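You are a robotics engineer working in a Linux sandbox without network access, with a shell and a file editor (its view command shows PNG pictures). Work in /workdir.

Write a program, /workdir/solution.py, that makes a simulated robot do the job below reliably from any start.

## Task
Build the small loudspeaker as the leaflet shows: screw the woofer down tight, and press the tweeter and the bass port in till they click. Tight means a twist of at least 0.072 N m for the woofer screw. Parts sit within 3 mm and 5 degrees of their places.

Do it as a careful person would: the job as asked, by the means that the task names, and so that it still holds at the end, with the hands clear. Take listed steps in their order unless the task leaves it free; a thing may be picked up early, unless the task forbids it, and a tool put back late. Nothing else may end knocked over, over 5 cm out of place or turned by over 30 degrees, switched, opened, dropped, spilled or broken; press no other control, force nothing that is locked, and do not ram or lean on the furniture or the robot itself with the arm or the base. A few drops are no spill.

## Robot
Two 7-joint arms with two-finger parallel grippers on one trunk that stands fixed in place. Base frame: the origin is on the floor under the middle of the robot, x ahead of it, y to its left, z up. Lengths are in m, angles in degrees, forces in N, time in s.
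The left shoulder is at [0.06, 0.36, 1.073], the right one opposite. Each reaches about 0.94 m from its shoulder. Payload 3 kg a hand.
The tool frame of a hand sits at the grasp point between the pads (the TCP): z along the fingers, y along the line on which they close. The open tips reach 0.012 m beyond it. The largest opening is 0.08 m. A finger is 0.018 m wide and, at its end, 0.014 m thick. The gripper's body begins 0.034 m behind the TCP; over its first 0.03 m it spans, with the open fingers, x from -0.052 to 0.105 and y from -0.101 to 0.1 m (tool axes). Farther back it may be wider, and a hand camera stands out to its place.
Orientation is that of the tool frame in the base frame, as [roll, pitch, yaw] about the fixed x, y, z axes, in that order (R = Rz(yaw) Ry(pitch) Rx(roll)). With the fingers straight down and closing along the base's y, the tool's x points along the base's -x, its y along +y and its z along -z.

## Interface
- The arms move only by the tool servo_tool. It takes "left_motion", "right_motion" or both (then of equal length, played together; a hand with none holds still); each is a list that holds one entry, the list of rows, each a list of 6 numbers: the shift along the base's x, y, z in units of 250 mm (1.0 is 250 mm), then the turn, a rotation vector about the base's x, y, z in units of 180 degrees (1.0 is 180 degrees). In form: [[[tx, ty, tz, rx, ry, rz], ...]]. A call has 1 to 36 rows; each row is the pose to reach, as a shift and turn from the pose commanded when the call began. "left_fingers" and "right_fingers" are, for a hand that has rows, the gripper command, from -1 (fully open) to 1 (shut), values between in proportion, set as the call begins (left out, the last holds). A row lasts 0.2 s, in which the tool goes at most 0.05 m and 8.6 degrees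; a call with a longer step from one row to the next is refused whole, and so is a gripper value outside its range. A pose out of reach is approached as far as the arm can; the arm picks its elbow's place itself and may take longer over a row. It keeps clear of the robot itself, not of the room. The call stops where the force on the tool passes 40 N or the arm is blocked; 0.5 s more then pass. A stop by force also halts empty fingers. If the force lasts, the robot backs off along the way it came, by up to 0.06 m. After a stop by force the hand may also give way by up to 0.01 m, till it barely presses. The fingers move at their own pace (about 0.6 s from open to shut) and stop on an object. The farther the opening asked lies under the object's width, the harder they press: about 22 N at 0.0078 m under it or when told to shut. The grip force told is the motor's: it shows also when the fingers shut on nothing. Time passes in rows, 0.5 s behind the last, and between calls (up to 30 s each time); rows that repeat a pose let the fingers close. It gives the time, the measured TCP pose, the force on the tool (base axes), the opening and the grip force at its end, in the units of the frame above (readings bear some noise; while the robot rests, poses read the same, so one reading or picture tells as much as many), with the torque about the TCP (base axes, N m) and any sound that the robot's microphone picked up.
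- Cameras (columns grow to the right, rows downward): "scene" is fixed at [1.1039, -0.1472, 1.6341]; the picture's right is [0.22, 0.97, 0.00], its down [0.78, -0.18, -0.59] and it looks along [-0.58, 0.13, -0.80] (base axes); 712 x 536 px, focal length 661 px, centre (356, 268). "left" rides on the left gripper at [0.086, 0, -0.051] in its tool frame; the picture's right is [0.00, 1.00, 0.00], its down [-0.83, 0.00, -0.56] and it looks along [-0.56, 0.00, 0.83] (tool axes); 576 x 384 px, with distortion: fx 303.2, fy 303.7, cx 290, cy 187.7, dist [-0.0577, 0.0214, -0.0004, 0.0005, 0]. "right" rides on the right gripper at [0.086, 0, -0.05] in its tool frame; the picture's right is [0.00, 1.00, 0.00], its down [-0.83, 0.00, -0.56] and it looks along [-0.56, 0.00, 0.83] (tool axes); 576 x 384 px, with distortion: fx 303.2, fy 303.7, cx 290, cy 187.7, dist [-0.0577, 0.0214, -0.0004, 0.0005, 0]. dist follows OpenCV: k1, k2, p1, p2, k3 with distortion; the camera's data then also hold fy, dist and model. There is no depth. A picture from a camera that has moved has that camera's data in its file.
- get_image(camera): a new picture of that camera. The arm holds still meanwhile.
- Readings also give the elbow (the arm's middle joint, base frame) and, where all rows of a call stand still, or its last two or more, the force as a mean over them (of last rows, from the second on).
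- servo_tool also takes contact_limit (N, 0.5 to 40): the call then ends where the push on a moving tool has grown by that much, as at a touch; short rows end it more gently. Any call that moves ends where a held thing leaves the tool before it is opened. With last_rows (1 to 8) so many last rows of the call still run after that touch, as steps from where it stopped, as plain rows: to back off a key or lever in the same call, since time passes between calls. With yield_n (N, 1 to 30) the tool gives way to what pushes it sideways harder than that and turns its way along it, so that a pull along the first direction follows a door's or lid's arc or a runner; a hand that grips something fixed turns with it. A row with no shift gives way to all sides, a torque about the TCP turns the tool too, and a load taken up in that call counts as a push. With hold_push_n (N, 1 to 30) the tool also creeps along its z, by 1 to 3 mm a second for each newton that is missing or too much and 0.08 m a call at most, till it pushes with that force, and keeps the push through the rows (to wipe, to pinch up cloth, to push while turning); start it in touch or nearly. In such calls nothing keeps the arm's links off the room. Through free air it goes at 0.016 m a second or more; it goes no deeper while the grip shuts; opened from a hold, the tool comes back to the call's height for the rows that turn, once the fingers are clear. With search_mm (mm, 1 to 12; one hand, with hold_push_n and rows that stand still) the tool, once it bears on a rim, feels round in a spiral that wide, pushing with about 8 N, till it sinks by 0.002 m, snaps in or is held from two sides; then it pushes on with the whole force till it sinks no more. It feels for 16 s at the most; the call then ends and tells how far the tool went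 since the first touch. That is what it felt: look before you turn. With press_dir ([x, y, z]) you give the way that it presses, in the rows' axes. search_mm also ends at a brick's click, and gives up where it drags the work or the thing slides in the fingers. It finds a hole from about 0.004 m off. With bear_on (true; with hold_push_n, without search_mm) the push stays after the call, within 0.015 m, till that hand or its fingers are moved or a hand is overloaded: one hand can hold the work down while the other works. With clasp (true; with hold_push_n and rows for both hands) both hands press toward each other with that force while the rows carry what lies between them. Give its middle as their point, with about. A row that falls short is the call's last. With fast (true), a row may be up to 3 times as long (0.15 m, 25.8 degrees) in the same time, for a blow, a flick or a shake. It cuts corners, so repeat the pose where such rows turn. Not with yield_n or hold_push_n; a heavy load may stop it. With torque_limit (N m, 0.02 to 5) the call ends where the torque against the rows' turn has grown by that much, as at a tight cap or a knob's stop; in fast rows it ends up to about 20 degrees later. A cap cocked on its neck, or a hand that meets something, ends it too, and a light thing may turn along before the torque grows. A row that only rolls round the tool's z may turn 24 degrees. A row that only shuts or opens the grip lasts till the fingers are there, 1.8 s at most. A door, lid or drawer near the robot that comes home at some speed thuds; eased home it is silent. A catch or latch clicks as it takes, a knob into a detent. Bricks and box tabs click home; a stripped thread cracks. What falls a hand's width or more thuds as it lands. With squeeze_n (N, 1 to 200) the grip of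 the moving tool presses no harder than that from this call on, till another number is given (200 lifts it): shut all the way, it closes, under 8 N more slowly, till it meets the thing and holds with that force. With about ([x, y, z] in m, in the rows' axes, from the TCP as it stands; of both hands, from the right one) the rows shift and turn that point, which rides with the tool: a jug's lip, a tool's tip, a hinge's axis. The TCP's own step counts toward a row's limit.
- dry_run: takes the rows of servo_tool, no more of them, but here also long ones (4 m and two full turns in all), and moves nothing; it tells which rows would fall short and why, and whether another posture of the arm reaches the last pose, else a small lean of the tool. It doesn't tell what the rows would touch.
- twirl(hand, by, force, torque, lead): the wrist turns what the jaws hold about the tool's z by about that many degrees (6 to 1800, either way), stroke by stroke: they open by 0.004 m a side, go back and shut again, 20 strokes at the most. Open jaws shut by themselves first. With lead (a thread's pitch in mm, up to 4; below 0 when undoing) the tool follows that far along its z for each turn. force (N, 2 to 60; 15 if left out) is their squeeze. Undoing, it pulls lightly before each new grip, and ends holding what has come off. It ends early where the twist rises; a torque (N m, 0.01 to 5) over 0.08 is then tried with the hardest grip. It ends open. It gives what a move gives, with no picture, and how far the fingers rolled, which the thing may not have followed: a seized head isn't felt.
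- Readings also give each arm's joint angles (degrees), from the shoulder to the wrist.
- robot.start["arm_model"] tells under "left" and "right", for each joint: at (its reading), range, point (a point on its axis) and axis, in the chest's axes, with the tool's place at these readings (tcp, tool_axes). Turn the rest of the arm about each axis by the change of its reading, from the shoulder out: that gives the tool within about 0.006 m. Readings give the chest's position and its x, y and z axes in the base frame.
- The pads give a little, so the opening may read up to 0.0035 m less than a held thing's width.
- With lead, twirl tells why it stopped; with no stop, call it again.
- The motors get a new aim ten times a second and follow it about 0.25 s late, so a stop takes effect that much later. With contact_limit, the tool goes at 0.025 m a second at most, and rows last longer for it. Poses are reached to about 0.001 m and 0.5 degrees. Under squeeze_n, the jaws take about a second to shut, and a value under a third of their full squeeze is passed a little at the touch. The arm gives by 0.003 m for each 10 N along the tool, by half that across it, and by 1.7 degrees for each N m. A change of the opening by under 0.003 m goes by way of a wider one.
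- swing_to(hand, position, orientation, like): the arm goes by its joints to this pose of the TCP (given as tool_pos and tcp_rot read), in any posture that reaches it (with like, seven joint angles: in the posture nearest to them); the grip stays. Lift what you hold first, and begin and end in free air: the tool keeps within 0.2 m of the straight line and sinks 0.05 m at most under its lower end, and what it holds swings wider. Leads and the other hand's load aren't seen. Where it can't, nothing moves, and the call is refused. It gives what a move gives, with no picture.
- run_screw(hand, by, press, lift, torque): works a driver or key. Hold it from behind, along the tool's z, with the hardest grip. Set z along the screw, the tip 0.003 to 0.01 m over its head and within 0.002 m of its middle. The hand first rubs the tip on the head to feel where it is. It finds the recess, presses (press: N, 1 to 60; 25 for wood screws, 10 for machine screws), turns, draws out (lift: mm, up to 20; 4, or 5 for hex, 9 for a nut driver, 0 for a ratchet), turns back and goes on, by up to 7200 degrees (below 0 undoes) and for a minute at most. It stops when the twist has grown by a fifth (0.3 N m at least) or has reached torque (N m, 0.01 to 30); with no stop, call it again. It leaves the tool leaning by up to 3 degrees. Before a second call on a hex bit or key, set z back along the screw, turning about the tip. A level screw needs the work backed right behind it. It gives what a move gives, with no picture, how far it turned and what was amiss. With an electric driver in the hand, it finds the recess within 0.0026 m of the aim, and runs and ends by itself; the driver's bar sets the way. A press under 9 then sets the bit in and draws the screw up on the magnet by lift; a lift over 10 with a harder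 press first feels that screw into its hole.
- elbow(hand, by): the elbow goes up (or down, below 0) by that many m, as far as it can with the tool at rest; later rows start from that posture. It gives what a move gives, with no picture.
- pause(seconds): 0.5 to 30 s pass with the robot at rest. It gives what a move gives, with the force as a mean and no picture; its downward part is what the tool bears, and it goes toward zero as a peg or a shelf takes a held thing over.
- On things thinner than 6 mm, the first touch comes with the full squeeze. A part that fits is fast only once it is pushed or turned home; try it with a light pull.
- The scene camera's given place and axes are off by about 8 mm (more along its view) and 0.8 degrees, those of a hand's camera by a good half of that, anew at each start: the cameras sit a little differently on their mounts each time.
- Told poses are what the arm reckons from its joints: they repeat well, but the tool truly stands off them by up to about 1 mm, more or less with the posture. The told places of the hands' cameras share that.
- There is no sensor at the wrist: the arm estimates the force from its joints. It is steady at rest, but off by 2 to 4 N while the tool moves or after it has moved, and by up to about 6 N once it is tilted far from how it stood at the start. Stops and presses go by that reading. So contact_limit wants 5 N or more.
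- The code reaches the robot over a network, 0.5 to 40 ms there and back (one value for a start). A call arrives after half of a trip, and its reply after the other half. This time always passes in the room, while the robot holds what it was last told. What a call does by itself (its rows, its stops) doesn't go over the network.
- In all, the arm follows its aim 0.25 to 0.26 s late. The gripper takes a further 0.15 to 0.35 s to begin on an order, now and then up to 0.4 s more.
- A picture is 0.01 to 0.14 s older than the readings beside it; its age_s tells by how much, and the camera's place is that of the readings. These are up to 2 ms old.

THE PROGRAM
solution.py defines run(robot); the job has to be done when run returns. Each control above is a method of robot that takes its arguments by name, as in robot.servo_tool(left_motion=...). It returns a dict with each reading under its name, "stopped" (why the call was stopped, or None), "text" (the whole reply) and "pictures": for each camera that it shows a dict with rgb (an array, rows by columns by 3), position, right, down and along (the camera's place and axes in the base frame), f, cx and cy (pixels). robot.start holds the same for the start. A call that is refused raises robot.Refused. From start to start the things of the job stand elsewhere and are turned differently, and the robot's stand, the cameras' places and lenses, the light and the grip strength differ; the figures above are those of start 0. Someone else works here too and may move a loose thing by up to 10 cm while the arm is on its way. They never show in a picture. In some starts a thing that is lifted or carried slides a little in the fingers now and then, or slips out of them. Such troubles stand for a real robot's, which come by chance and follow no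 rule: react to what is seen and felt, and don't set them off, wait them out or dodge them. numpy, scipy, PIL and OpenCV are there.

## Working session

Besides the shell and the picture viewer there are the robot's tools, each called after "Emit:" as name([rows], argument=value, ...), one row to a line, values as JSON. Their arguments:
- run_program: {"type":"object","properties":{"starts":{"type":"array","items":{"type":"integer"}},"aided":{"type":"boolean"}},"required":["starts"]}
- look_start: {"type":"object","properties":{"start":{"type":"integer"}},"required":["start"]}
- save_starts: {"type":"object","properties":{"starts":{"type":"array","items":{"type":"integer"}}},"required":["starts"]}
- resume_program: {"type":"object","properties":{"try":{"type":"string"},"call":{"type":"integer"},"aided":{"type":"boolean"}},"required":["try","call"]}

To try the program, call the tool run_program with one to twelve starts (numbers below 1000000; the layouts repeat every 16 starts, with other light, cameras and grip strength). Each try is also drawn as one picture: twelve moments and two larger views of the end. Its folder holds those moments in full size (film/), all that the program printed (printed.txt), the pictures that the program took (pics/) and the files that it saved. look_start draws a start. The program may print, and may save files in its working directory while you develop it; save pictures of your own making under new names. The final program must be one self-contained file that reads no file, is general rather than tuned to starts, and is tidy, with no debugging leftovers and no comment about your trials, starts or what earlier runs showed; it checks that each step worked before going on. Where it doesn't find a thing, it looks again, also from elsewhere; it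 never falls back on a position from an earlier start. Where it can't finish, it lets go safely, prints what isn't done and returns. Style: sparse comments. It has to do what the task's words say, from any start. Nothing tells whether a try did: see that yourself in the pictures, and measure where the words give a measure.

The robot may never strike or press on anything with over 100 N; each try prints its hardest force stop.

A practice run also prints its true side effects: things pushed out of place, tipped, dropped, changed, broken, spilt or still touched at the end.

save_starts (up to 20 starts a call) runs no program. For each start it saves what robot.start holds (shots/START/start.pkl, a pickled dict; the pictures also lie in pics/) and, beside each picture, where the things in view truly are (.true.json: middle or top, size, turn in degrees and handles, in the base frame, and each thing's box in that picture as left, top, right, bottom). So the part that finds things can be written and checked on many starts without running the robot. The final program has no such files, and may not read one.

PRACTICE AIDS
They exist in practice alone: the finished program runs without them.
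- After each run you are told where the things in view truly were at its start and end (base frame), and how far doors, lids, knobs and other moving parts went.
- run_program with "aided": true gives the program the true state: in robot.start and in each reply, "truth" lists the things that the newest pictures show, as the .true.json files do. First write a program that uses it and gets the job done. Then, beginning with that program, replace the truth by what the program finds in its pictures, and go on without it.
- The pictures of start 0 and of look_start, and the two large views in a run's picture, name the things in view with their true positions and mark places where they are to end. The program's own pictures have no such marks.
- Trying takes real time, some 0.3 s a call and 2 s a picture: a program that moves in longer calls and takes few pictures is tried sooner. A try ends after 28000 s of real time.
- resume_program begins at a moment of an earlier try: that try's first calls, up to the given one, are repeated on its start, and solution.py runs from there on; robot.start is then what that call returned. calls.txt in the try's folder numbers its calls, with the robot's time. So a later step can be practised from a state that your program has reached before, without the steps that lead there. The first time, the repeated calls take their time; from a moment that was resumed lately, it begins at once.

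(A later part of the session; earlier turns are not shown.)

```bash
cd /workdir && sed -n 1,310p src/f_job.py
```

```text
# ---------------------------------------------------------------- moving and looking round

PARKED = {'left': [0.50, 0.31, 1.29, 0, 0, 0], 'right': [0.48, -0.38, 1.20, 0, 0, 0]}
# Where a camera stands beside the cabinet, and the hand's yaw and pitch there.
LOOKOUTS = ((-0.14, 0.11, 15, 15), (0.02, 0.17, 90, 20), (0.14, 0.13, 150, 35), (0.20, 0.02, 180, 42))


class Looker:
    def __init__(self, robot):
        self.robot = robot
        self.readings = dict(robot.start)
        self.arms = [Arm(robot, side, self.readings) for side in ('right', 'left')]
        self.bench = Bench()
        self.calibrated = False
        self.tried = set()
        self.failures = 0

    def held(self):
        return [arm.held.kind for arm in self.arms if arm.held]

    def travel(self, arm, goal, opening=None):
        for other in self.arms:
            if other is not arm:
                self.park(other)
        self.go(arm, goal, opening)

    def go(self, arm, goal, opening=None):
        balls = arm.balls() if opening is None else np.vstack([arm.balls(), hand_balls(opening)])
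        things = self.bench.obstacles() + [self.bench.table]
        try:
            corners = route(arm, arm.unwound(goal), balls, things)
        except NoWay:
            arm.move(np.r_[arm.pose[:2], max(arm.pose[2], 1.2), arm.pose[3:]])
            arm.straighten()
            corners = route(arm, arm.unwound(goal), balls, things)
        if corners[0][2] > arm.pose[2] + MM:
            arm.move(corners[0], step=0.02)
        arm.move(*corners[1:], step=0.025 if arm.held else 0.04, opening=opening)

    def park(self, arm):
        if length(arm.pose[:3] - PARKED[arm.side][:3]) > 0.02:
            self.go(arm, np.array(PARKED[arm.side], float))
            arm.straighten()

    def view_among(self, arms, poses, costs, watch=None):
        """A view from the best of the poses that can be got to; none if there is no such pose."""
        balls = np.vstack([arm.balls() for arm in arms]) + [0, 0, 0, 0.01]
        for arm, pose in choose(arms, poses, costs, balls, self.bench.obstacles(), self.bench.table, watch, 0 * UP, 3):
            with suppress(NoWay):
                self.travel(arm, pose)
                return [arm.view(masked=True)]
        return []

    def view_about(self, arm, target, distance, yaw, pitch):
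        changes = grid(range(-30, 31, 10), range(-10, 11, 5), (0, 0.04, 0.08))
        poses = shifted(viewing(target, distance, yaw + changes[:, 0], pitch + changes[:, 1]), UP * changes[:, 2:])
        return self.view_among([arm], poses, length(changes / [15, 10, 0.03]))

    def close_views(self, point, pitch=5):
        """Two views of a point on top of something, from close by and from different sides."""
        arms, views = [arm for arm in self.arms if not arm.held], []
        distances, yaws, pitches = grid((0.125, 0.15, 0.18), range(0, 360, 20), range(-25, 36, 10)).T
        poses = viewing(point, distances, yaws, pitches)
        costs = (distances - 0.125) / 0.02 + ((pitches - pitch) / 20) ** 2
        for _ in range(2):
            views += self.view_among(arms, poses, costs, point + UP * 6 * MM)
            if views:
                arms = [arm for arm in arms if arm.mount is views[0].mount]
                costs = costs + 6 * np.maximum(0, np.cos(np.radians(yaws - arms[0].pose[3])) + 0.5)
        if views:
            self.bench.align(views)
        return views

    def survey(self):
        """Views of the whole table; after each failure they are taken from other places."""
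        wider, aside = ((1, 0), (1.3, 0.04), (0.75, -0.05))[self.failures % 3]
        views = self.view_about(self.arms[0], [0.46, aside - 0.02, 1.22], 0, 0, 20)
        if not self.bench.things:
            self.bench.things.append(self.bench.find_cabinet(views))
        middle = self.bench.one('cabinet').p * [1, 1, 0]
        for arm in self.arms:
            for x, y, yaw, pitch in LOOKOUTS:
                eye = middle + [x * min(wider, 1.1), y * arm.sign * wider, 1.14]
                views += self.view_about(arm, eye, 0, -arm.sign * yaw, pitch)
        return views

    def calibrate(self, views):
        """Finds how each camera sits on its hand; adds the views taken for that."""
        own = {arm: [view for view in views if view.mount is arm.mount] for arm in self.arms}
        for arm in self.arms:
            fit_mount(arm.mount, self.bench.one('cabinet'), own[arm], [], 12)
        self.bench.map_large(views, self.held())
        cabinet = self.bench.one('cabinet')
        for arm in self.arms[::-1]:
            for yaw, pitch in ((170, 25), (90, -5), (0, 25), (-40, 0)):
                own[arm] += self.view_about(arm, cabinet.world([0, 0, 0.1]), 0.17, -arm.sign * yaw, pitch)
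            for reach in (6, 2):
                fit_mount(arm.mount, cabinet, own[arm], self.bench.others(cabinet), reach)
        self.calibrated = True
        return sum(own.values(), [])

    def look_round(self):
        bench, views = self.bench, self.survey()
        if not self.calibrated:
            views = self.calibrate(views)
        before = bench.things
        bench.map_large(views, self.held())
        bench.map_parts(views, before, self.held(), 0.4 + 0.15 * max(0, self.failures - 1))
        for seat in SEATS:
            if seat in self.tried - bench.filled and bench.lacking(seat.kind, self.held()):
                bench.check_seat(seat, self.close_views(bench.one('cabinet').world(seat.at(seat.mouth - seat.foot[2]))))
        while bench.doubts:
            share, doubt = bench.doubts[0]
            if bench.lacking(doubt.kind, self.held()):
                close = self.close_views(np.r_[centre(doubt)[:2], doubt.bounds()[1][2]])
                if close:
                    bench.confirm(doubt, close)
                elif share > SURE:
                    bench.things.append(doubt)
            bench.doubts.pop(0)


# ---------------------------------------------------------------- handling

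def displacement(thing, home):
    """How far a thing is out of place, as a share of what is allowed."""
    return max(length(thing.p - home.p) / 0.05, abs((thing.yaw - home.yaw + 90) % 180 - 90) / 30)


class Handler(Looker):
    def __init__(self, robot):
        super().__init__(robot)
        self.homes = {}

    def ways_to_take(self, thing, things=None, count=1):
        grip = grip_for(thing)
        things = self.bench.obstacles(thing) if things is None else [other for other in things if other is not thing]
        poses, costs = grasps(thing)
        costs = costs + min(self.failures, 2) * (1 + np.cos(np.radians(poses[:, 3] + 137 * self.failures)))
        return choose(self.arms, poses, costs, hand_balls(grip.opening * MM), things, self.bench.table,
                      thing.world(np.array(grip.point) * MM) + UP * 0.01 * (not thing.upright), count=count)

    def ways_to_drag(self, base, goal):
        train, ways = self.bench.train(base), []
        handle, goal, things = train[-1], self.bench.slid(base, goal)[-1], self.bench.obstacles(*train)
        hand = hand_balls(grip_for(handle).opening * MM)
        for arm, pose in self.ways_to_take(handle, count=20):
            end = arm.unwound(placings(handle.within(pose[:3], axes(pose)), pose, goal.p, [goal.yaw])[0])
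            way = between(pose, end)
            if abs(end[3] - pose[3]) < 90 and np.isfinite(arm.strain(way, things)).all() \
                    and clearance(posed(hand, way), things).min() > 2 * SAFE:
                ways.append((arm, pose))
                if len(ways) > 2:
                    break
        return ways

    def approach(self, thing, ways):
        for arm, pose in ways:
            with suppress(NoWay):
                self.travel(arm, shifted(pose, HOVER), grip_for(thing).opening * MM)
                return arm, pose
        raise NoWay('no way to take the %s' % thing.kind)

    def grasp(self, thing, find_ways):
        grip = grip_for(thing)
        point = np.array(grip.point) * MM
        for _ in range(3):
            arm, pose = self.approach(thing, find_ways())
            before = thing.world(point)
            self.bench.locate([arm.view()], thing)
            shift = thing.world(point) - before
            if length(shift) < 3.5 * MM:
                break
        else:
            raise Trouble('the %s does not keep still' % thing.kind)
        goal = pose[:3] + shift
        if arm.feel(goal + UP * 6 * MM - arm.pose[:3], 4 * MM, 9):
            arm.feel(goal - arm.pose[:3], 4 * MM, 9)
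        if arm.pose[2] - goal[2] > 1.8 * MM:
            raise Trouble('something is in the way at the %s' % thing.kind)
        arm.fingers(0)
        if not max(grip.width - 4.5, 1) < arm.opening / MM < grip.width + 2:
            arm.fingers(grip.opening * MM)
            raise Trouble('the fingers missed the %s' % thing.kind)
        arm.held = thing.within(*arm.frame)
        arm.held.p[1] -= arm.held.world(point)[1]
        arm.pinch = arm.held.world(point)
        return arm

    def take(self, thing):
        arm = self.grasp(thing, lambda: self.ways_to_take(thing, count=6))
        self.bench.things.remove(thing)
        if thing.kind != 'screw':
            arm.see_gripped(arm.view(), self.bench.others())
        return arm

    def release(self, arm):
        thing, arm.held = arm.load, None
        arm.fingers(min(0.08, arm.opening + 0.011))
        arm.rise(0.03, 0.01)
        return thing

    def choose_release(self, arm, poses, costs):
        """The best of some poses in which the fingers have room to open, if any."""
        balls = hand_balls(min(0.08, arm.opening + 0.011)) - [0, 0, 0, 2.5 * MM]
        table = replace(self.bench.table, p=self.bench.table.p - UP * 2.5 * MM)
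        return [pose for _, pose in choose([arm], poses, costs, balls, self.bench.obstacles(), table)]

    def way_to_place(self, arm, base, spots, yaws, lifts=(0,)):
        """Which spot of a base suits the held thing, at which of the yaws, and how far above it the hand must let go."""
        for lift, (number, spot) in itertools.product(lifts, enumerate(spots)):
            poses = placings(arm.held, arm.pose, base.world(spot) + UP * lift, np.add(yaws, base.yaw))
            # A screw shows best with the dark woofer behind it.
            inward = -axes(poses)[:, :, 0] @ base.R[:, :2] @ spot[:2] / 0.03 * (arm.held.kind == 'screw')
            for pose in self.choose_release(arm, poses, 1.5 + inward):
                return number, arm.held.carried(pose[:3], axes(pose)).yaw - base.yaw, lift
        raise NoWay('no way to place the %s' % arm.held.kind)

    def aim(self, arm, base, spot, yaw):
        """Holds a thing upright over a spot of a base, looking at both from close by."""
        for looks in range(4):
            pose = arm.unwound(placings(arm.held, arm.pose, base.world(spot) + UP * 0.014, [base.yaw + yaw])[0])
            off = max(length(pose[:3] - arm.pose[:3]) / (4 * MM), length(turn_between(arm.frame[1], axes(pose))) / 4)
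            if looks and off < 1 + looks // 3:
                return arm.move(pose)
            if looks < 3:
                self.travel(arm, pose)
                view = arm.view()
                self.bench.locate([view], base, arm.load)
                arm.see_held(view, self.bench.others())
        raise Trouble('could not line up the %s' % arm.held.kind)

    def insert(self, arm, base, mouth, yaw, depth):
        """Lowers the foot of the held thing that deep into a hole of a base."""
        cross = np.array([(0, 1), (0, -1), (1, 0), (-1, 0)])
        for x, y in ((0, 0), *cross * 1.2, *SQUARE * 1.3, *cross * 2.5):
            self.aim(arm, base, mouth, yaw)
            rim = base.world(mouth)
            arm.sink(rim + turn(arm.pose[3]) @ [x * MM, y * MM, 2 * MM])
            if arm.feel(UP * (rim[2] - min(depth, 6 * MM) - arm.load.p[2])):
                if depth > 7 * MM:
                    arm.feel(UP * (rim[2] - depth - arm.load.p[2]), 3 * MM)
                if arm.load.p[2] < rim[2] - depth + 8 * MM:
                    return
            arm.rise(rim[2] + 0.014 - arm.load.p[2])
        raise Trouble('the %s did not go in' % arm.held.kind)

    def free_spots(self, thing, things, keep_free=None):
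        """Places on the table for a thing, nearest first, out of the way of other things and of some balls."""
        reach = range(-450, 451, 15)
        moves = grid(reach, reach, (0,)) * MM
        for move in moves[np.argsort(length(moves), kind='stable')]:
            goal = replace(thing, p=thing.p + move)
            if self.bench.room(goal.p[None]) > 0.035:
                outline = goal.outline()
                if clearance(outline, things) > 0.015 and self.bench.room(outline[::4]) > 0.015 \
                        and (keep_free is None or clearance(keep_free, [goal]) > 0.015):
                    yield goal

    def handy_spot(self, thing, things, keep_free=None):
        """The nearest free place from which a thing can be taken again."""
        spots = itertools.islice(self.free_spots(thing, things, keep_free), 40)
        return next((spot for spot in spots if self.ways_to_take(spot, things)), None)

    def set_down(self, arm, goal):
        """Sets the held part on the table, as upright as the hand can."""
        poses = np.vstack([placings(arm.held, arm.pose, goal.p, range(0, 360, 15)),
                           grid((0,), (0,), (0,), range(0, 360, 15), range(-40, 51, 5), (0,))])
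        points = arm.held.surface() @ axes(poses).transpose(0, 2, 1)
        low, high = points.min(1), points.max(1)
        poses[:, :3] = goal.p - np.c_[(low + high)[:, :2] / 2, low[:, 2]]
        tilts = np.degrees(np.arccos(np.clip(axes(poses)[:, 2] @ arm.held.R[:, 2], -1, 1)))
        for pose in self.choose_release(arm, poses, tilts):
            self.travel(arm, shifted(pose, UP * 0.015))
            arm.feel(-UP * 0.0155, 2 * MM)
            thing = self.release(arm)
            self.bench.things.append(Thing(thing.kind, np.r_[thing.p[:2], TABLE], turn(thing.yaw)))
            return self.bench.locate([arm.view()], self.bench.things[-1])
        raise NoWay('no way to set the %s down' % arm.held.kind)

    def drag(self, base, goal):
        """Slides the cabinet along by the wall of a hole, or the stand by the driver in it."""
        train = self.bench.train(base)
        arm = self.grasp(train[-1], lambda: self.ways_to_drag(base, goal))
        end = self.bench.slid(base, goal)[-1]
        try:
            arm.move(arm.unwound(placings(arm.held, arm.pose, end.p, [end.yaw])[0]), step=4 * MM)
        finally:
            end = self.release(arm) if arm.held else end
            for thing in train:
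                thing.p, thing.R = np.r_[end.p[:2], thing.p[2]], turn(thing.yaw + end.yaw - train[-1].yaw)
        self.bench.locate([arm.view()], base)

    def reaches(self, target, fixed):
        """Balls of hand and arm in the ways to take a thing that only the fixed things leave, and their costs."""
        poses, costs = grasps(target)
        hands = posed(hand_balls(grip_for(target).opening * MM)[::4], poses)
        usable = np.flatnonzero((clearance(hands, fixed) > SAFE + 3 * MM) & (clearance(hands, [self.bench.table]) > MM))
        usable = usable[::len(usable) // 600 + 1]
        bodies, totals = [np.zeros((0, hands.shape[1] + 9, 4))], [np.zeros(0)]
        for arm in self.arms if len(usable) else ():
            own = arm.unwound(poses[usable])
            total = costs[usable] + arm.strain(own, fixed)
            body = np.hstack([hands[usable], arm.chain.balls(arm.chain.solve(own, arm.joints, arm.pose)[0])])
            bodies.append(body[np.isfinite(total)])
            totals.append(total[np.isfinite(total)])
        return np.vstack(bodies), np.concatenate(totals)
```

```bash
cd /workdir && sed -n 311,600p src/f_job.py
```

```text
    def room_plans(self, target, base, loose):
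        """Ways to get at a thing: their cost, where a heavy base goes, what else must go and what must stay free."""
        bench = self.bench
        fixed = bench.obstacles(target, *loose, *bench.train(base))
        bodies, costs = self.reaches(target, fixed)
        if not len(costs):
            return
        in_way = np.array([clearance(bodies, [thing]) < SAFE + 3 * MM for thing in loose], bool).reshape(-1, len(costs))
        reach, angles = range(-90, 91, 15), (0, -12, 12, -24, 24) if base.kind == 'cabinet' else (0,)
        for move in grid(reach, reach, angles) if base.kind == 'stand' or TWEETER not in bench.filled else np.zeros((1, 3)):
            steps = [Thing(base.kind, base.p + [x * MM, y * MM, 0], turn(angle) @ base.R)
                     for x, y, angle in np.outer(np.linspace(0.2, 1, 6), move)]
            swept = np.vstack([step.outline() for step in steps])
            hit, cost = in_way, np.where(in_way.any(0), costs, np.inf)
            if move.any():
                # Once the driving has begun, nothing heavy is moved so far that it would have to go back.
                if bench.fast and displacement(steps[-1], self.homes.get(base.kind, base)) > 0.85:
                    continue
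                if clearance(swept, fixed + [target]) < 0.01 or bench.room(steps[-1].outline()[::4]) < 0.003:
                    continue
                hit = in_way | np.array([clearance(swept, [thing]) < 0.012 for thing in loose], bool)[:, None]
                cost = costs + 2 + length(move * [1, 1, 3]) / 40
            cost = cost + 1.5 * hit.sum(0)
            cost[clearance(bodies, bench.slid(base, steps[-1])) < SAFE + 6 * MM] = np.inf
            for i in np.argsort(cost)[:1 if move.any() else 30:3]:
                if np.isfinite(cost[i]):
                    movers = [thing for thing, gone in zip(loose, hit[:, i]) if gone]
                    yield cost[i], base, steps[-1] if move.any() else base, movers, np.vstack([bodies[i], swept])

    def make_room(self, target):
        """Moves what keeps the hands from a thing; tells whether there was a way to."""
        bench = self.bench
        loose = [thing for thing in bench.things if thing.kind in ('port', 'tweeter')
                 and thing is not target and thing.upright and self.ways_to_take(thing)]
        plans = [sorted(self.room_plans(target, base, loose), key=lambda plan: plan[0])[:25]
                 for base in bench.things if base.kind in HEAVY and bench.train(base)[-1].kind in GRIPS]
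        for _, base, place, movers, keep_free in sorted(sum(plans, []), key=lambda plan: plan[0]):
            things, goals = bench.obstacles(*movers, *bench.train(base)) + bench.slid(base, place), []
            for thing in movers:
                goals.append(self.handy_spot(thing, things + bench.slid(base, base), keep_free))
                if goals[-1] is None:
                    break
                things.append(goals[-1])
            else:
                if self.ways_to_take(target, things) and (movers if place is base else self.ways_to_drag(base, place)):
                    for thing, goal in zip(movers, goals):
                        self.set_down(self.take(thing), goal)
                    if place is not base:
                        self.homes.setdefault(base.kind, replace(base))
                        self.drag(base, place)
                    return True
        return False


# ---------------------------------------------------------------- the job

class Job(Handler):
    def __init__(self, robot):
        super().__init__(robot)
        self.mapped = self.checked = False
        self.checks = 0
        self.notes = []

    def fetch(self, kind):
        """The arm that holds a thing of a kind, which it takes if need be."""
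        for arm in self.arms:
            if arm.held and arm.held.kind == kind:
                return arm
        self.empty_hands()
        for _ in range(2):
            things = self.bench.all(kind) or [self.bench.one(kind)]
            efforts = [effort(ways[0][1][None])[0] if ways else np.inf for ways in map(self.ways_to_take, things)]
            if min(efforts) < np.inf:
                thing = things[np.argmin(efforts)]
                if kind == 'driver' and thing.upright:
                    self.homes[kind] = replace(thing)
                return self.take(thing)
            if not any(map(self.make_room, things)):
                break
        raise NoWay('no room to take the %s' % kind)

    def empty_hands(self):
        for arm in self.arms:
            if arm.held and arm.held.kind == 'driver':
                self.stow_driver()
            elif arm.held:
                here = Thing(arm.held.kind, np.r_[arm.load.p[:2], TABLE])
                things = self.bench.obstacles()
                goal = self.handy_spot(here, things) or next(self.free_spots(here, things), None)
                if goal is None:
                    raise NoWay('no free place for the %s' % here.kind)
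                self.set_down(arm, goal)

    def fit(self, seats):
        """Sets a part into one of the seats."""
        bench, kind = self.bench, seats[0].kind
        arm, cabinet = self.fetch(kind), bench.one('cabinet')
        seats = sorted(seats, key=lambda seat: length(cabinet.world(seat.at()) - arm.pose[:3]))
        yaws = range(0, 360, {'woofer': 90, 'screw': 8}.get(kind, 15))
        lifts = np.arange(2, 8.5) if kind == 'screw' else np.arange(0, 20, 2)
        try:
            number, yaw, lift = self.way_to_place(arm, cabinet, [seat.at(seat.proud) for seat in seats], yaws, lifts * MM)
        except NoWay:
            self.empty_hands()
            raise
        seat = seats[number]
        self.tried.add(seat)
        clicks = arm.clicks
        self.insert(arm, cabinet, seat.at(seat.mouth - seat.foot[2]), yaw, seat.depth - (lift or -MM))
        held, width = arm.held, arm.opening
        self.release(arm)
        view = arm.view()
        bench.locate([view], cabinet, bench.rider(seat))
        bench.check_seat(seat, [view])
        if seat not in bench.filled:
            if kind == 'screw':
                arm.fingers(0)
                arm.held = held if abs(arm.opening - width) < 2.5 * MM else None
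            raise Trouble('the %s is not in its place' % kind)
        if seat in (TWEETER, PORT) and arm.clicks > clicks:
            bench.fast.add(seat)

    def press_home(self, seat):
        cabinet = self.bench.one('cabinet')
        self.empty_hands()
        top = seat.at(SOLIDS[seat.kind][-1].surface()[:, 2].max() / MM)
        poses = np.array([[*cabinet.world(top + UP * 0.015), cabinet.yaw + yaw, 0, 0] for yaw in (-90, 90)])
        arms = sorted(self.arms, key=lambda arm: length(arm.pose[:3] - poses[0, :3]))
        ways = [way for arm in arms for way in choose([arm], poses, np.zeros(2), hand_balls(0.022),
                                                      self.bench.obstacles(seat), self.bench.table)]
        if not ways:
            raise NoWay('no way to press the %s' % seat.kind)
        arm, pose = ways[0]
        self.travel(arm, shifted(pose, UP * 0.017), 0.022)
        self.bench.locate([arm.view()], cabinet)
        clicks = arm.clicks
        arm.feel(cabinet.world(top + UP * 0.017) - arm.pose[:3], 3 * MM)
        for _ in range(12):
            if arm.clicks > clicks or arm.read('wrist_force')[2] > 28 \
                    or arm.servo(np.linspace(arm.pose, shifted(arm.pose, -UP * 1.5 * MM), 4)[1:]):
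                break
        arm.rise(0.03)
        if arm.clicks == clicks:
            self.bench.filled.discard(seat)
            raise Trouble('the %s did not click' % seat.kind)
        self.bench.fast.add(seat)

    def run_down(self, arm, head):
        """Leans the driver on a screw, which starts it, and follows till it stalls; tells whether it did."""
        arm.sink(head + UP * 2 * MM)
        arm.feel(-UP * 10 * MM, limit=6)
        top, stops, loaded = arm.pose[2], [], False
        for _ in range(12):
            feed = np.outer(np.arange(1, 31), -UP) * (0.09 if loaded else 0.11) * MM
            loaded = not arm.servo([shifted(arm.pose, by) for by in feed], contact_limit=10 if loaded else 16)
            sunk = head[2] - arm.load.p[2]
            if sunk > 0.013:
                break
            if not loaded:
                deep = top - arm.pose[2] > 3.2 * MM or sunk > 5.7 * MM
                stops.append((sunk, deep))
                if deep and len(stops) > 1 and stops[-2][1] and sunk - stops[-2][0] < 0.7 * MM:
                    return True
                if len(stops) > 3 and sunk - stops[-4][0] < 0.7 * MM:
                    break
        return False

    def drive(self, seat):
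        arm = self.fetch('driver')
        if arm.held.R[2, 2] > -0.96:
            return self.stow_driver()
        cabinet, head = self.bench.one('cabinet'), seat.at(seat.proud + 20)
        yaw = self.way_to_place(arm, cabinet, [head], range(0, 360, 15))[1]
        for _ in range(2):
            self.aim(arm, cabinet, head, yaw)
            stalled = self.run_down(arm, cabinet.world(head))
            arm.rise(0.028)
            if stalled:
                self.bench.fast.add(seat)
                self.checked = False
                return
        self.bench.filled.discard(seat)
        raise Trouble('the driver did not take the screw')

    def stow_driver(self):
        arm, stand = self.fetch('driver'), self.bench.one('stand')
        home = self.homes.get('driver', stand).yaw - stand.yaw
        for turns in ((0,), (-20, -10, 10, 20), range(0, 360, 15)):
            with suppress(NoWay):
                yaw = self.way_to_place(arm, stand, [HOLSTER], np.add(turns, home))[1]
                break
        else:
            raise NoWay('no way to put the driver back')
        self.insert(arm, stand, UP * 0.07, yaw, 0.07 - HOLSTER[2])
        driver = Thing('driver', stand.world(HOLSTER), turn(self.release(arm).yaw))
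        self.bench.things.append(driver)
        self.bench.locate([arm.view()], driver)

    def check_screws(self):
        """Looks at the heads from the side; one that stands proud is to be driven again."""
        bench = self.bench
        views = self.close_views(bench.one('cabinet').world([0, 0, 0.112]), pitch=-15)
        proud = set()
        for seat in SCREWS:
            share, screw = bench.in_seat(seat, views)
            if share > LIKELY and screw.p[2] - bench.rider(seat).p[2] > 1.2 * MM:
                proud.add(seat)
        self.checks += 1
        if self.checks < 3:
            bench.fast -= proud
        elif proud:
            self.notes.append('a screw still looks proud of the woofer')
        self.checked = True

    def astray(self, kind):
        return kind in self.homes and not self.bench.fast and any(
            displacement(thing, self.homes[kind]) > 0.6 for thing in self.bench.all(kind))

    def put_back(self, kind):
        base, home = self.bench.one(kind), self.homes[kind]
        if self.failures > 2:
            self.notes.append('the %s is not back in its place' % self.homes.pop(kind).kind)
            return
        if kind == 'stand':
            home.R = base.R
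        self.empty_hands()
        self.drag(base, home)

    def steps(self):
        """What is left to do, in order: (words, action) pairs."""
        filled, fast = self.bench.filled, self.bench.fast
        empty = [seat for seat in SCREWS if seat not in filled]
        loose = [seat for seat in SCREWS if seat not in fast]
        stowed = any(driver.upright for driver in self.bench.all('driver'))
        steps = [
            (WOOFER not in filled, 'set the woofer in', lambda: self.fit([WOOFER])),
            (empty, 'put the screws in', lambda: self.fit(empty)),
            (self.astray('cabinet'), 'put the cabinet back', lambda: self.put_back('cabinet')),
            (self.astray('stand'), "put the driver's stand back", lambda: self.put_back('stand')),
            (loose, 'drive the screws', lambda: self.drive(loose[0])),
            (not stowed, 'put the driver back', self.stow_driver),
            (not self.checked, 'check the screws', self.check_screws),
            (TWEETER not in filled, 'set the tweeter in', lambda: self.fit([TWEETER])),
            (TWEETER not in fast, 'press the tweeter home', lambda: self.press_home(TWEETER)),
            (PORT not in filled, 'set the bass port in', lambda: self.fit([PORT])),
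            (PORT not in fast, 'press the bass port home', lambda: self.press_home(PORT)),
        ]
        return [(words, action) for due, words, action in steps if due]

    def attempt(self, action, *arguments):
        try:
            action(*arguments)
            return True
        except (Trouble, self.robot.Refused, ValueError, IndexError) as trouble:
            print('Setback: %s.' % trouble)
            return False

    def advance(self):
        if not self.mapped:
            self.look_round()
            self.mapped = True
        if self.failures > 2:
            self.empty_hands()
        for _, action in self.steps()[:1]:
            action()

    def let_go(self, arm):
        if arm.held:
            arm.feel(UP * (TABLE - arm.load.bounds()[0][2]), 0.01)
            self.release(arm)

    def build(self):
        for _ in range(60):
            if not self.steps() or self.failures > 6:
                break
            self.mapped = self.attempt(self.advance)
            self.failures = 0 if self.mapped else self.failures + 1
        self.attempt(self.empty_hands)
        for arm in self.arms:
            self.attempt(self.let_go, arm)
        for arm in sorted(self.arms, key=lambda arm: arm.pose[2]):
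            self.attempt(self.park, arm)
        undone = [words for words, _ in self.steps()] + self.notes
        print('Not done: %s.' % '; '.join(undone) if undone else 'The loudspeaker is built.')


def run(robot):
    Job(robot).build()
```

```bash
cd /workdir && cat src/d3_search.py src/d4_bench.py
```

```text
# ---------------------------------------------------------------- searching the table

CELL = 2 * MM
FIELD = np.stack(np.meshgrid(np.arange(0.24, 1.06, CELL), np.arange(-0.3, 0.6, CELL), indexing='ij'), -1)
TONES = np.c_[np.log(COLOURS[:, 0] + 0.05), 2 * COLOURS[:, 1] / (COLOURS[:, 0] + 0.1)]


@dataclass
class Rest:
    """A way to lie still: the height (mm) that shows best from above, the turn after which it looks the same,
    its tilt and its spin about its own axis."""
    height: float
    period: float = 360
    tilt: float = 0
    spin: float = 0


RESTS = {
    'cabinet': [Rest(100, 180)], 'leaflet': [Rest(0, 360, 60, 90)], 'stand': [Rest(70, 180)], 'rack': [Rest(27, 180)],
    'block': [Rest(24, 180), Rest(36, 180, 90, 90)], 'hand driver': [Rest(22, 360, 90)],
    'driver': [Rest(42, 360, 90, spin) for spin in (0, 180, -90)],
    'woofer': [Rest(38, 90), Rest(35, 360, 66), Rest(14, 90, 180)],
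    'port': [Rest(60, 1), Rest(22, 360, 85), Rest(30, 1, 180)],
    'tweeter': [Rest(22, 1), Rest(24, 360, 68), Rest(14, 1, 180)],
    'screw': [Rest(18, 1), Rest(4, 360, 83), Rest(4, 1, 180)],
}


def level_at(height):
    return np.insert(FIELD, 2, height, axis=2)


def overhead(views, masks, height):
    """The views' mean tones on a level plane, against the table's and without what the masks hide; and where seen."""
    points = level_at(height)
    total, count = 0, 0
    for view, mask in zip(views, masks):
        pixels = view.pixels(points)
        free = sample(mask, pixels)[..., None] * view.shows(pixels)[..., None]
        total, count = total + free * sample(view.tones, pixels), count + free
    tones = (total / count.clip(0.5))[count[..., 0] >= count.max() / 3]
    table = np.median(tones[tones[:, 1] <= np.percentile(tones[:, 1], 30)], 0)
    return np.float32((total - table * count) / (count + 0.3)), count[..., 0] > 0.5


def table_top(views, things):
    """Two opposite corners of the table, as far as it shows bare."""
    picture, seen = overhead(views, [view.mask(things) for view in views], TABLE)
    bright, warm, speck = np.moveaxis(picture, -1, 0)
    bare = seen & (np.abs(bright) < 0.3) & (np.abs(warm) < 0.04) & (speck < 0.003)
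    points = FIELD[cv2.morphologyEx(np.uint8(bare), cv2.MORPH_OPEN, np.ones((7, 7))) > 0]
    if len(points) < 3000:
        raise Trouble('the table is not in sight')
    return np.percentile(points, [0.1, 99.9], axis=0)


def contrasts(tones):
    return np.tanh((tones - cv2.GaussianBlur(tones, (0, 0), 4)) * np.float32([5, 8]))


def from_above(thing, height):
    """Contrasts of a thing seen from above, round its centre, as far as they lie near a height."""
    look = LOOKS[thing.kind]
    steps = span(look.radius + 6 * CELL, CELL)
    eye = centre(thing) + UP * 5
    depths, faces = look.cast((eye - thing.p) @ thing.R, (grid(steps, steps, (-5,)) + 1e-7) @ thing.R)
    hit = np.isfinite(depths).reshape(len(steps), -1)
    tones = (TONES[look.paints[faces]] - TONES[GREY]).reshape(*hit.shape, 2) * hit[..., None]
    sharp = np.abs(eye[2] - 5 * depths - height).reshape(hit.shape) < 0.04
    return contrasts(np.float32(tones)) * cv2.dilate(np.uint8(sharp), np.ones((11, 11)))[..., None]


def summits(score, count):
    tops = np.argwhere((score >= cv2.dilate(score, np.ones((13, 13)))) & (score > 0))
    return [tuple(top) for top in tops[np.argsort(-score[tuple(tops.T)])[:count]]]


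def seeds(kind, rest, views, masks, level, region, count):
    """Poses in a region of the field where it looks most like a thing at rest on a level."""
    model = Thing(kind, np.zeros(3), turn(0, rest.tilt) @ turn(rest.spin))
    model.p[2] = level - model.world(LOOKS[kind].edges[:, :3])[:, 2].min() * (kind != 'leaflet')
    template = from_above(model, level + rest.height * MM)
    picture = overhead(views, masks, level + rest.height * MM)[0]
    size = len(template)
    yaws = np.arange(0, rest.period, min(15, 900 / size))
    if kind == 'screw':
        scores = (cv2.GaussianBlur(picture[..., 2], (0, 0), 1) - 1.5 * cv2.GaussianBlur(picture[..., 2], (0, 0), 9))[None]
    else:
        picture = contrasts(picture[..., :2])
        turned = [cv2.warpAffine(template, cv2.getRotationMatrix2D((size // 2,) * 2, yaw, 1), (size, size)) for yaw in yaws]
        scores = np.array([sum(cv2.filter2D(picture[..., i], -1, each[..., i], borderType=cv2.BORDER_CONSTANT)
                               for i in (0, 1)) for each in turned])
    for top in summits(scores.max(0) * region, count):
        R = turn(yaws[scores[:, top[0], top[1]].argmax()])
        yield model.carried(np.r_[FIELD[top], 0] - R @ centre(model) * [1, 1, 0], R)


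def spun(thing, angle):
    return nudged(thing, spread_of(0, 0, 0, 0, 0, angle), centre(thing), np.eye(3))


def near(thing, views, others, reach, angles=(0,)):
    """The best fit within reach (mm) of a thing that rests, turned by one of the angles: (share, thing)."""
    steps = span(reach, max(1, reach / 10))
    every = 1 + len(LOOKS[thing.kind].edges) // 150
    thing = best(slide(spun(thing, angle), views, others, changes_of(steps, steps), every=every) for angle in angles)[1]
    fit = refine(thing, views, others, spread_of(3, 3, 0, 0, 0, 5))
    if thing.kind in GRIPS and not thing.upright:
        fit = best([fit, refine(fit[1], views, others, spread_of(3, 3, 3, 8, 8, 8), width=5)], 0.06)
    return fit


def weighed(fit, views, known):
    """A fit counts less where little of the thing shows, and not at all inside another thing."""
    share, thing = fit
    seen = sum(len(Edges(view, thing, known)) for view in views)
    apart = clearance(as_balls(thing.surface()), known) > -(3.5 if thing.kind in GRIPS else 10) * MM
    return share * apart * seen / (seen + 50), thing


def stands(thing):
    return thing.upright and thing.p[2] < TABLE + 0.01


def ranked(fits):
    """The fits that do not overlap better ones, best first."""
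    fits = sorted(fits, key=lambda fit: -fit[0] - 0.12 * stands(fit[1]))
    centres = [centre(thing) for _, thing in fits]
    return [(share, thing) for i, (share, thing) in enumerate(fits)
            if all(length(centres[i] - other) > LOOKS[thing.kind].radius for other in centres[:i])]


def search(kind, views, known, level, region, count=1, fits=()):
    """Adds fits of a kind of thing, resting in any way on a level, till so many are good."""
    masks = [view.mask([thing for thing in known if thing.bounds()[1][2] > level + MM]) for view in views]
    for rest in RESTS[kind]:
        fits = ranked(fits)
        if sum(share > SURE - 0.1 * (kind == 'screw' and stands(thing)) for share, thing in fits) >= count:
            break
        angles = (-3, 0, 3) if rest.period > 1 else (0,)
        if rest.tilt and rest.period > 1 and LOOKS[kind].radius < 0.06:
            angles = range(0, 360, 15)
        reach = 40 if kind == 'leaflet' else 10 if rest.tilt else 6
        fits += [weighed(near(seed, views, known, reach, angles), views, known)
                 for seed in seeds(kind, rest, views, masks, level, region, 2 + 3 * count)]
    return ranked(fits)


# ---------------------------------------------------------------- the map of the table

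@dataclass(frozen=True)
class Seat:
    """A part's place in the cabinet (mm): its foot when home, how much higher it first rests, and the hole's mouth."""
    kind: str
    foot: tuple
    proud: float
    mouth: float

    def at(self, above=0.0):
        return np.add(self.foot, UP * above) * MM

    @property
    def depth(self):
        return (self.mouth - self.foot[2] - self.proud) * MM


WOOFER = Seat('woofer', (0, 0, 66), 0, 100)
SCREWS = [Seat('screw', (x, y, 87), 5, 103) for x, y in ((-31, -31), (31, 31), (-31, 31), (31, -31))]
TWEETER = Seat('tweeter', (0, 67.5, 85), 1, 100)
PORT = Seat('port', (0, -67.5, 40), 1, 100)
SEATS = [WOOFER, *SCREWS, TWEETER, PORT]
HOLSTER = np.array([0, 0, 6]) * MM
PARTS = ('woofer', 'port', 'tweeter', 'screw')
HEAVY = ('cabinet', 'stand')
ENOUGH = {'screw': LIKELY, 'cabinet': 0.4}


class Bench:
    def __init__(self):
        self.things, self.doubts = [], []
        self.filled, self.fast = set(), set()
        self.table = Thing('table', np.array([1.02, 0, TABLE]))
        self.corners, self.floor = None, np.zeros((0, 2), np.float32)

    def all(self, kind):
        return [thing for thing in self.things if thing.kind == kind]

    def one(self, kind):
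        if not self.all(kind):
            raise Trouble('the %s is not in sight' % kind)
        return self.all(kind)[0]

    def lacking(self, kind, held):
        """How many parts of a kind are neither in the cabinet, nor on the map, nor among the held kinds."""
        empty = [seat for seat in SEATS if seat.kind == kind and seat not in self.filled]
        return max(0, len(empty) - len(self.all(kind)) - held.count(kind))

    def rider(self, seat):
        cabinet = self.one('cabinet')
        return Thing(seat.kind, cabinet.world(seat.at(seat.proud * (seat not in self.fast))), cabinet.R)

    def train(self, base):
        """A heavy thing and what moves with it; the last of them is its handle."""
        return [base] + [driver for driver in self.all('driver') if base.kind == 'stand' and driver.upright]

    def slid(self, base, goal):
        return [thing.within(base.p, base.R).carried(goal.p, goal.R) for thing in self.train(base)]

    def others(self, *without):
        """What may hide a thing or show behind it."""
        seats = [seat for seat in SEATS if seat in self.filled and seat not in without]
        return [thing for thing in self.things if thing.kind in LOOKS and thing not in without] + [
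            self.rider(seat) for seat in seats]

    def obstacles(self, *without):
        """All but the table; the parts in the cabinet go with it."""
        seats = SEATS if any(thing.kind == 'cabinet' for thing in without) else ()
        return self.others(*without, *seats) + self.all('wall') + [thing for _, thing in self.doubts]

    def room(self, points):
        """How far the points keep inside the part of the table that is in use."""
        return min(min(cv2.pointPolygonTest(self.floor, tuple(point), True) for point in points[:, :2]) + 0.025,
                   (points[:, :2] - self.corners[0]).min(), (self.corners[1] - points[:, :2]).min())

    def find_cabinet(self, views):
        share, cabinet = best(search('cabinet', views, [], TABLE, 1) or [(0, None)])
        if share < LIKELY:
            raise Trouble('the cabinet is not in sight')
        ways = [refine(spun(cabinet, angle), views, [], spread_of(3, 3, 3, 0, 0, 2)) for angle in (0, 180)]
        if self.filled:
            ways = [(thing.R[:, 0] @ self.one('cabinet').R[:, 0], thing) for _, thing in ways]
        cabinet = best(ways)[1]
        return replace(cabinet, p=np.r_[cabinet.p[:2], TABLE])

    def align(self, views):
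        """Takes up each view's own small error by shifting it till the cabinet shows where the map has it."""
        cabinet = self.one('cabinet')
        for view in views:
            share, seen = refine(cabinet, [view], self.others(cabinet), spread_of(3, 3, 0, 0, 0, 1), width=4)
            if share > SURE:
                view.eye = view.eye + cabinet.p - seen.p

    def map_large(self, views, held):
        """Finds all but the parts anew; held lists the kinds that are in a hand."""
        cabinet, before = self.find_cabinet(views), self.things
        self.things, self.doubts = [cabinet], []
        self.align(views)
        for kind in ('leaflet', 'stand', 'driver', 'block', 'rack', 'hand driver'):
            if kind in held:
                continue
            fits = [self.in_stand(views)] if kind == 'driver' and self.all('stand') else []
            if not fits or fits[0][0] < LIKELY:
                fits = search(kind, views, self.others(), TABLE, 1 if kind == 'leaflet' else self.on_table())
            self.things += [thing for share, thing in fits[:1] if share > LIKELY] or [
                thing for thing in before if thing.kind == kind and kind not in GRIPS]
            if kind == 'leaflet':
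                self.corners = table_top(views, self.others())
        back = max([0.44] + [thing.bounds()[1][1] - 0.17 for thing in self.all('leaflet')])
        self.things.append(Thing('wall', np.array([0, back + 0.07, TABLE])))

    def on_table(self):
        return ((FIELD > self.corners[0] - 0.005) & (FIELD < self.corners[1])).all(-1)

    def in_stand(self, views):
        stand = self.one('stand')
        return near(Thing('driver', stand.world(HOLSTER), stand.R), views, self.others(), 3, range(0, 360, 15))

    def search_part(self, kind, views, region, count, guesses):
        """Fits of parts on the table or on the cabinet, best first; one counts more that stands where it stood."""
        known = self.others()
        top = (self.one('cabinet').distance(level_at(TABLE + 0.01).reshape(-1, 3)) < 0).reshape(region.shape)
        fits = [weighed(near(guess, views, known, 3), views, known) for guess in guesses if guess.kind == kind]
        fits = [(share + 0.1 * (share > 0.2), thing) for share, thing in fits]
        for level, where in ((TABLE, region & ~top), (TABLE + 0.1, region & top)):
            fits = search(kind, views, known, level, where, count, fits)
        return fits

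    def map_parts(self, views, before, held, sure):
        """Finds the loose parts; those that are not sure enough, or have fallen over, become doubts."""
        region = self.on_table() & (length(FIELD - self.one('cabinet').p[:2]) < 0.4)
        for kind in PARTS:
            count = self.lacking(kind, held)
            fits = self.search_part(kind, views, region, count, before)[:count + 4] if count else []
            self.things += [thing for share, thing in fits[:count] if share > sure and stands(thing)]
            if self.lacking(kind, held):
                self.doubts += [(share, thing) for share, thing in fits if share > 0.18 and thing not in self.things]
        outlines = [thing.outline()[:, :2] for thing in self.others()]
        self.floor = cv2.convexHull(np.float32(np.vstack([self.floor, *outlines])))[:, 0]

    def confirm(self, doubt, views):
        """Adds the part that close views show at or near a doubtful one."""
        region = length(FIELD - centre(doubt)[:2]) < 0.02
        for share, thing in self.search_part(doubt.kind, views, region, 1, [])[:1]:
            if share > (0.33 if thing.kind == 'screw' and stands(thing) else SURE):
                self.things.append(thing)

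    def in_seat(self, seat, views):
        """How well a part shows at a seat, and where it is."""
        rider, others = self.rider(seat), self.others(seat)
        turns = [(0, 0, 0)]
        if seat is WOOFER:
            turns += [(0, 0, yaw) for yaw in span(42, 6)]
        elif seat in SCREWS and seat not in self.fast:
            turns += [turn(way) @ [12, 0, 0] for way in range(0, 360, 45)]
        starts = [nudged(rider, spread_of(0, 0, 0, *by), rider.world(UP * seat.depth), np.eye(3)) for by in turns]
        start = best([slide(start, views, others, changes_of(z=span(1))) for start in starts], 0.05)[1]
        return track(start, views, others, spread_of(0.7, 0.7, 1.5, 1, 1, 2), changes_of(z=range(-5, 11)))

    def check_seat(self, seat, views):
        """Notes whether a seat is filled; a part that sits askew in it counts as loose."""
        share, part = self.in_seat(seat, views)
        rider = self.rider(seat)
        off = part.within(rider.p, rider.R)
        if share > ENOUGH.get(seat.kind, SURE):
            beside = length(off.world(UP * seat.depth)[:2]) > 3 * MM
            if beside or off.p[2] > 3 * MM or seat is WOOFER and abs(off.yaw) > 2.5:
                self.things.append(part)
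            else:
                self.filled.add(seat)

    def locate(self, views, thing, *held):
        """Brings the place of a thing that rests up to date."""
        turning = np.clip(np.degrees(1.5 * MM / LOOKS[thing.kind].radius), 2, 6)
        changes = changes_of(span(7), span(7), yaw=span(9 * (thing.kind == 'stand'), 3))
        share, seen = track(thing, views, self.others(thing) + list(held), spread_of(1.5, 1.5, 0, 0, 0, turning),
                            changes, (centre(thing), np.eye(3)))
        if share < ENOUGH.get(thing.kind, 0.35):
            raise Trouble('the %s is not where it was seen' % thing.kind)
        thing.p, thing.R = seen.p, seen.R
```

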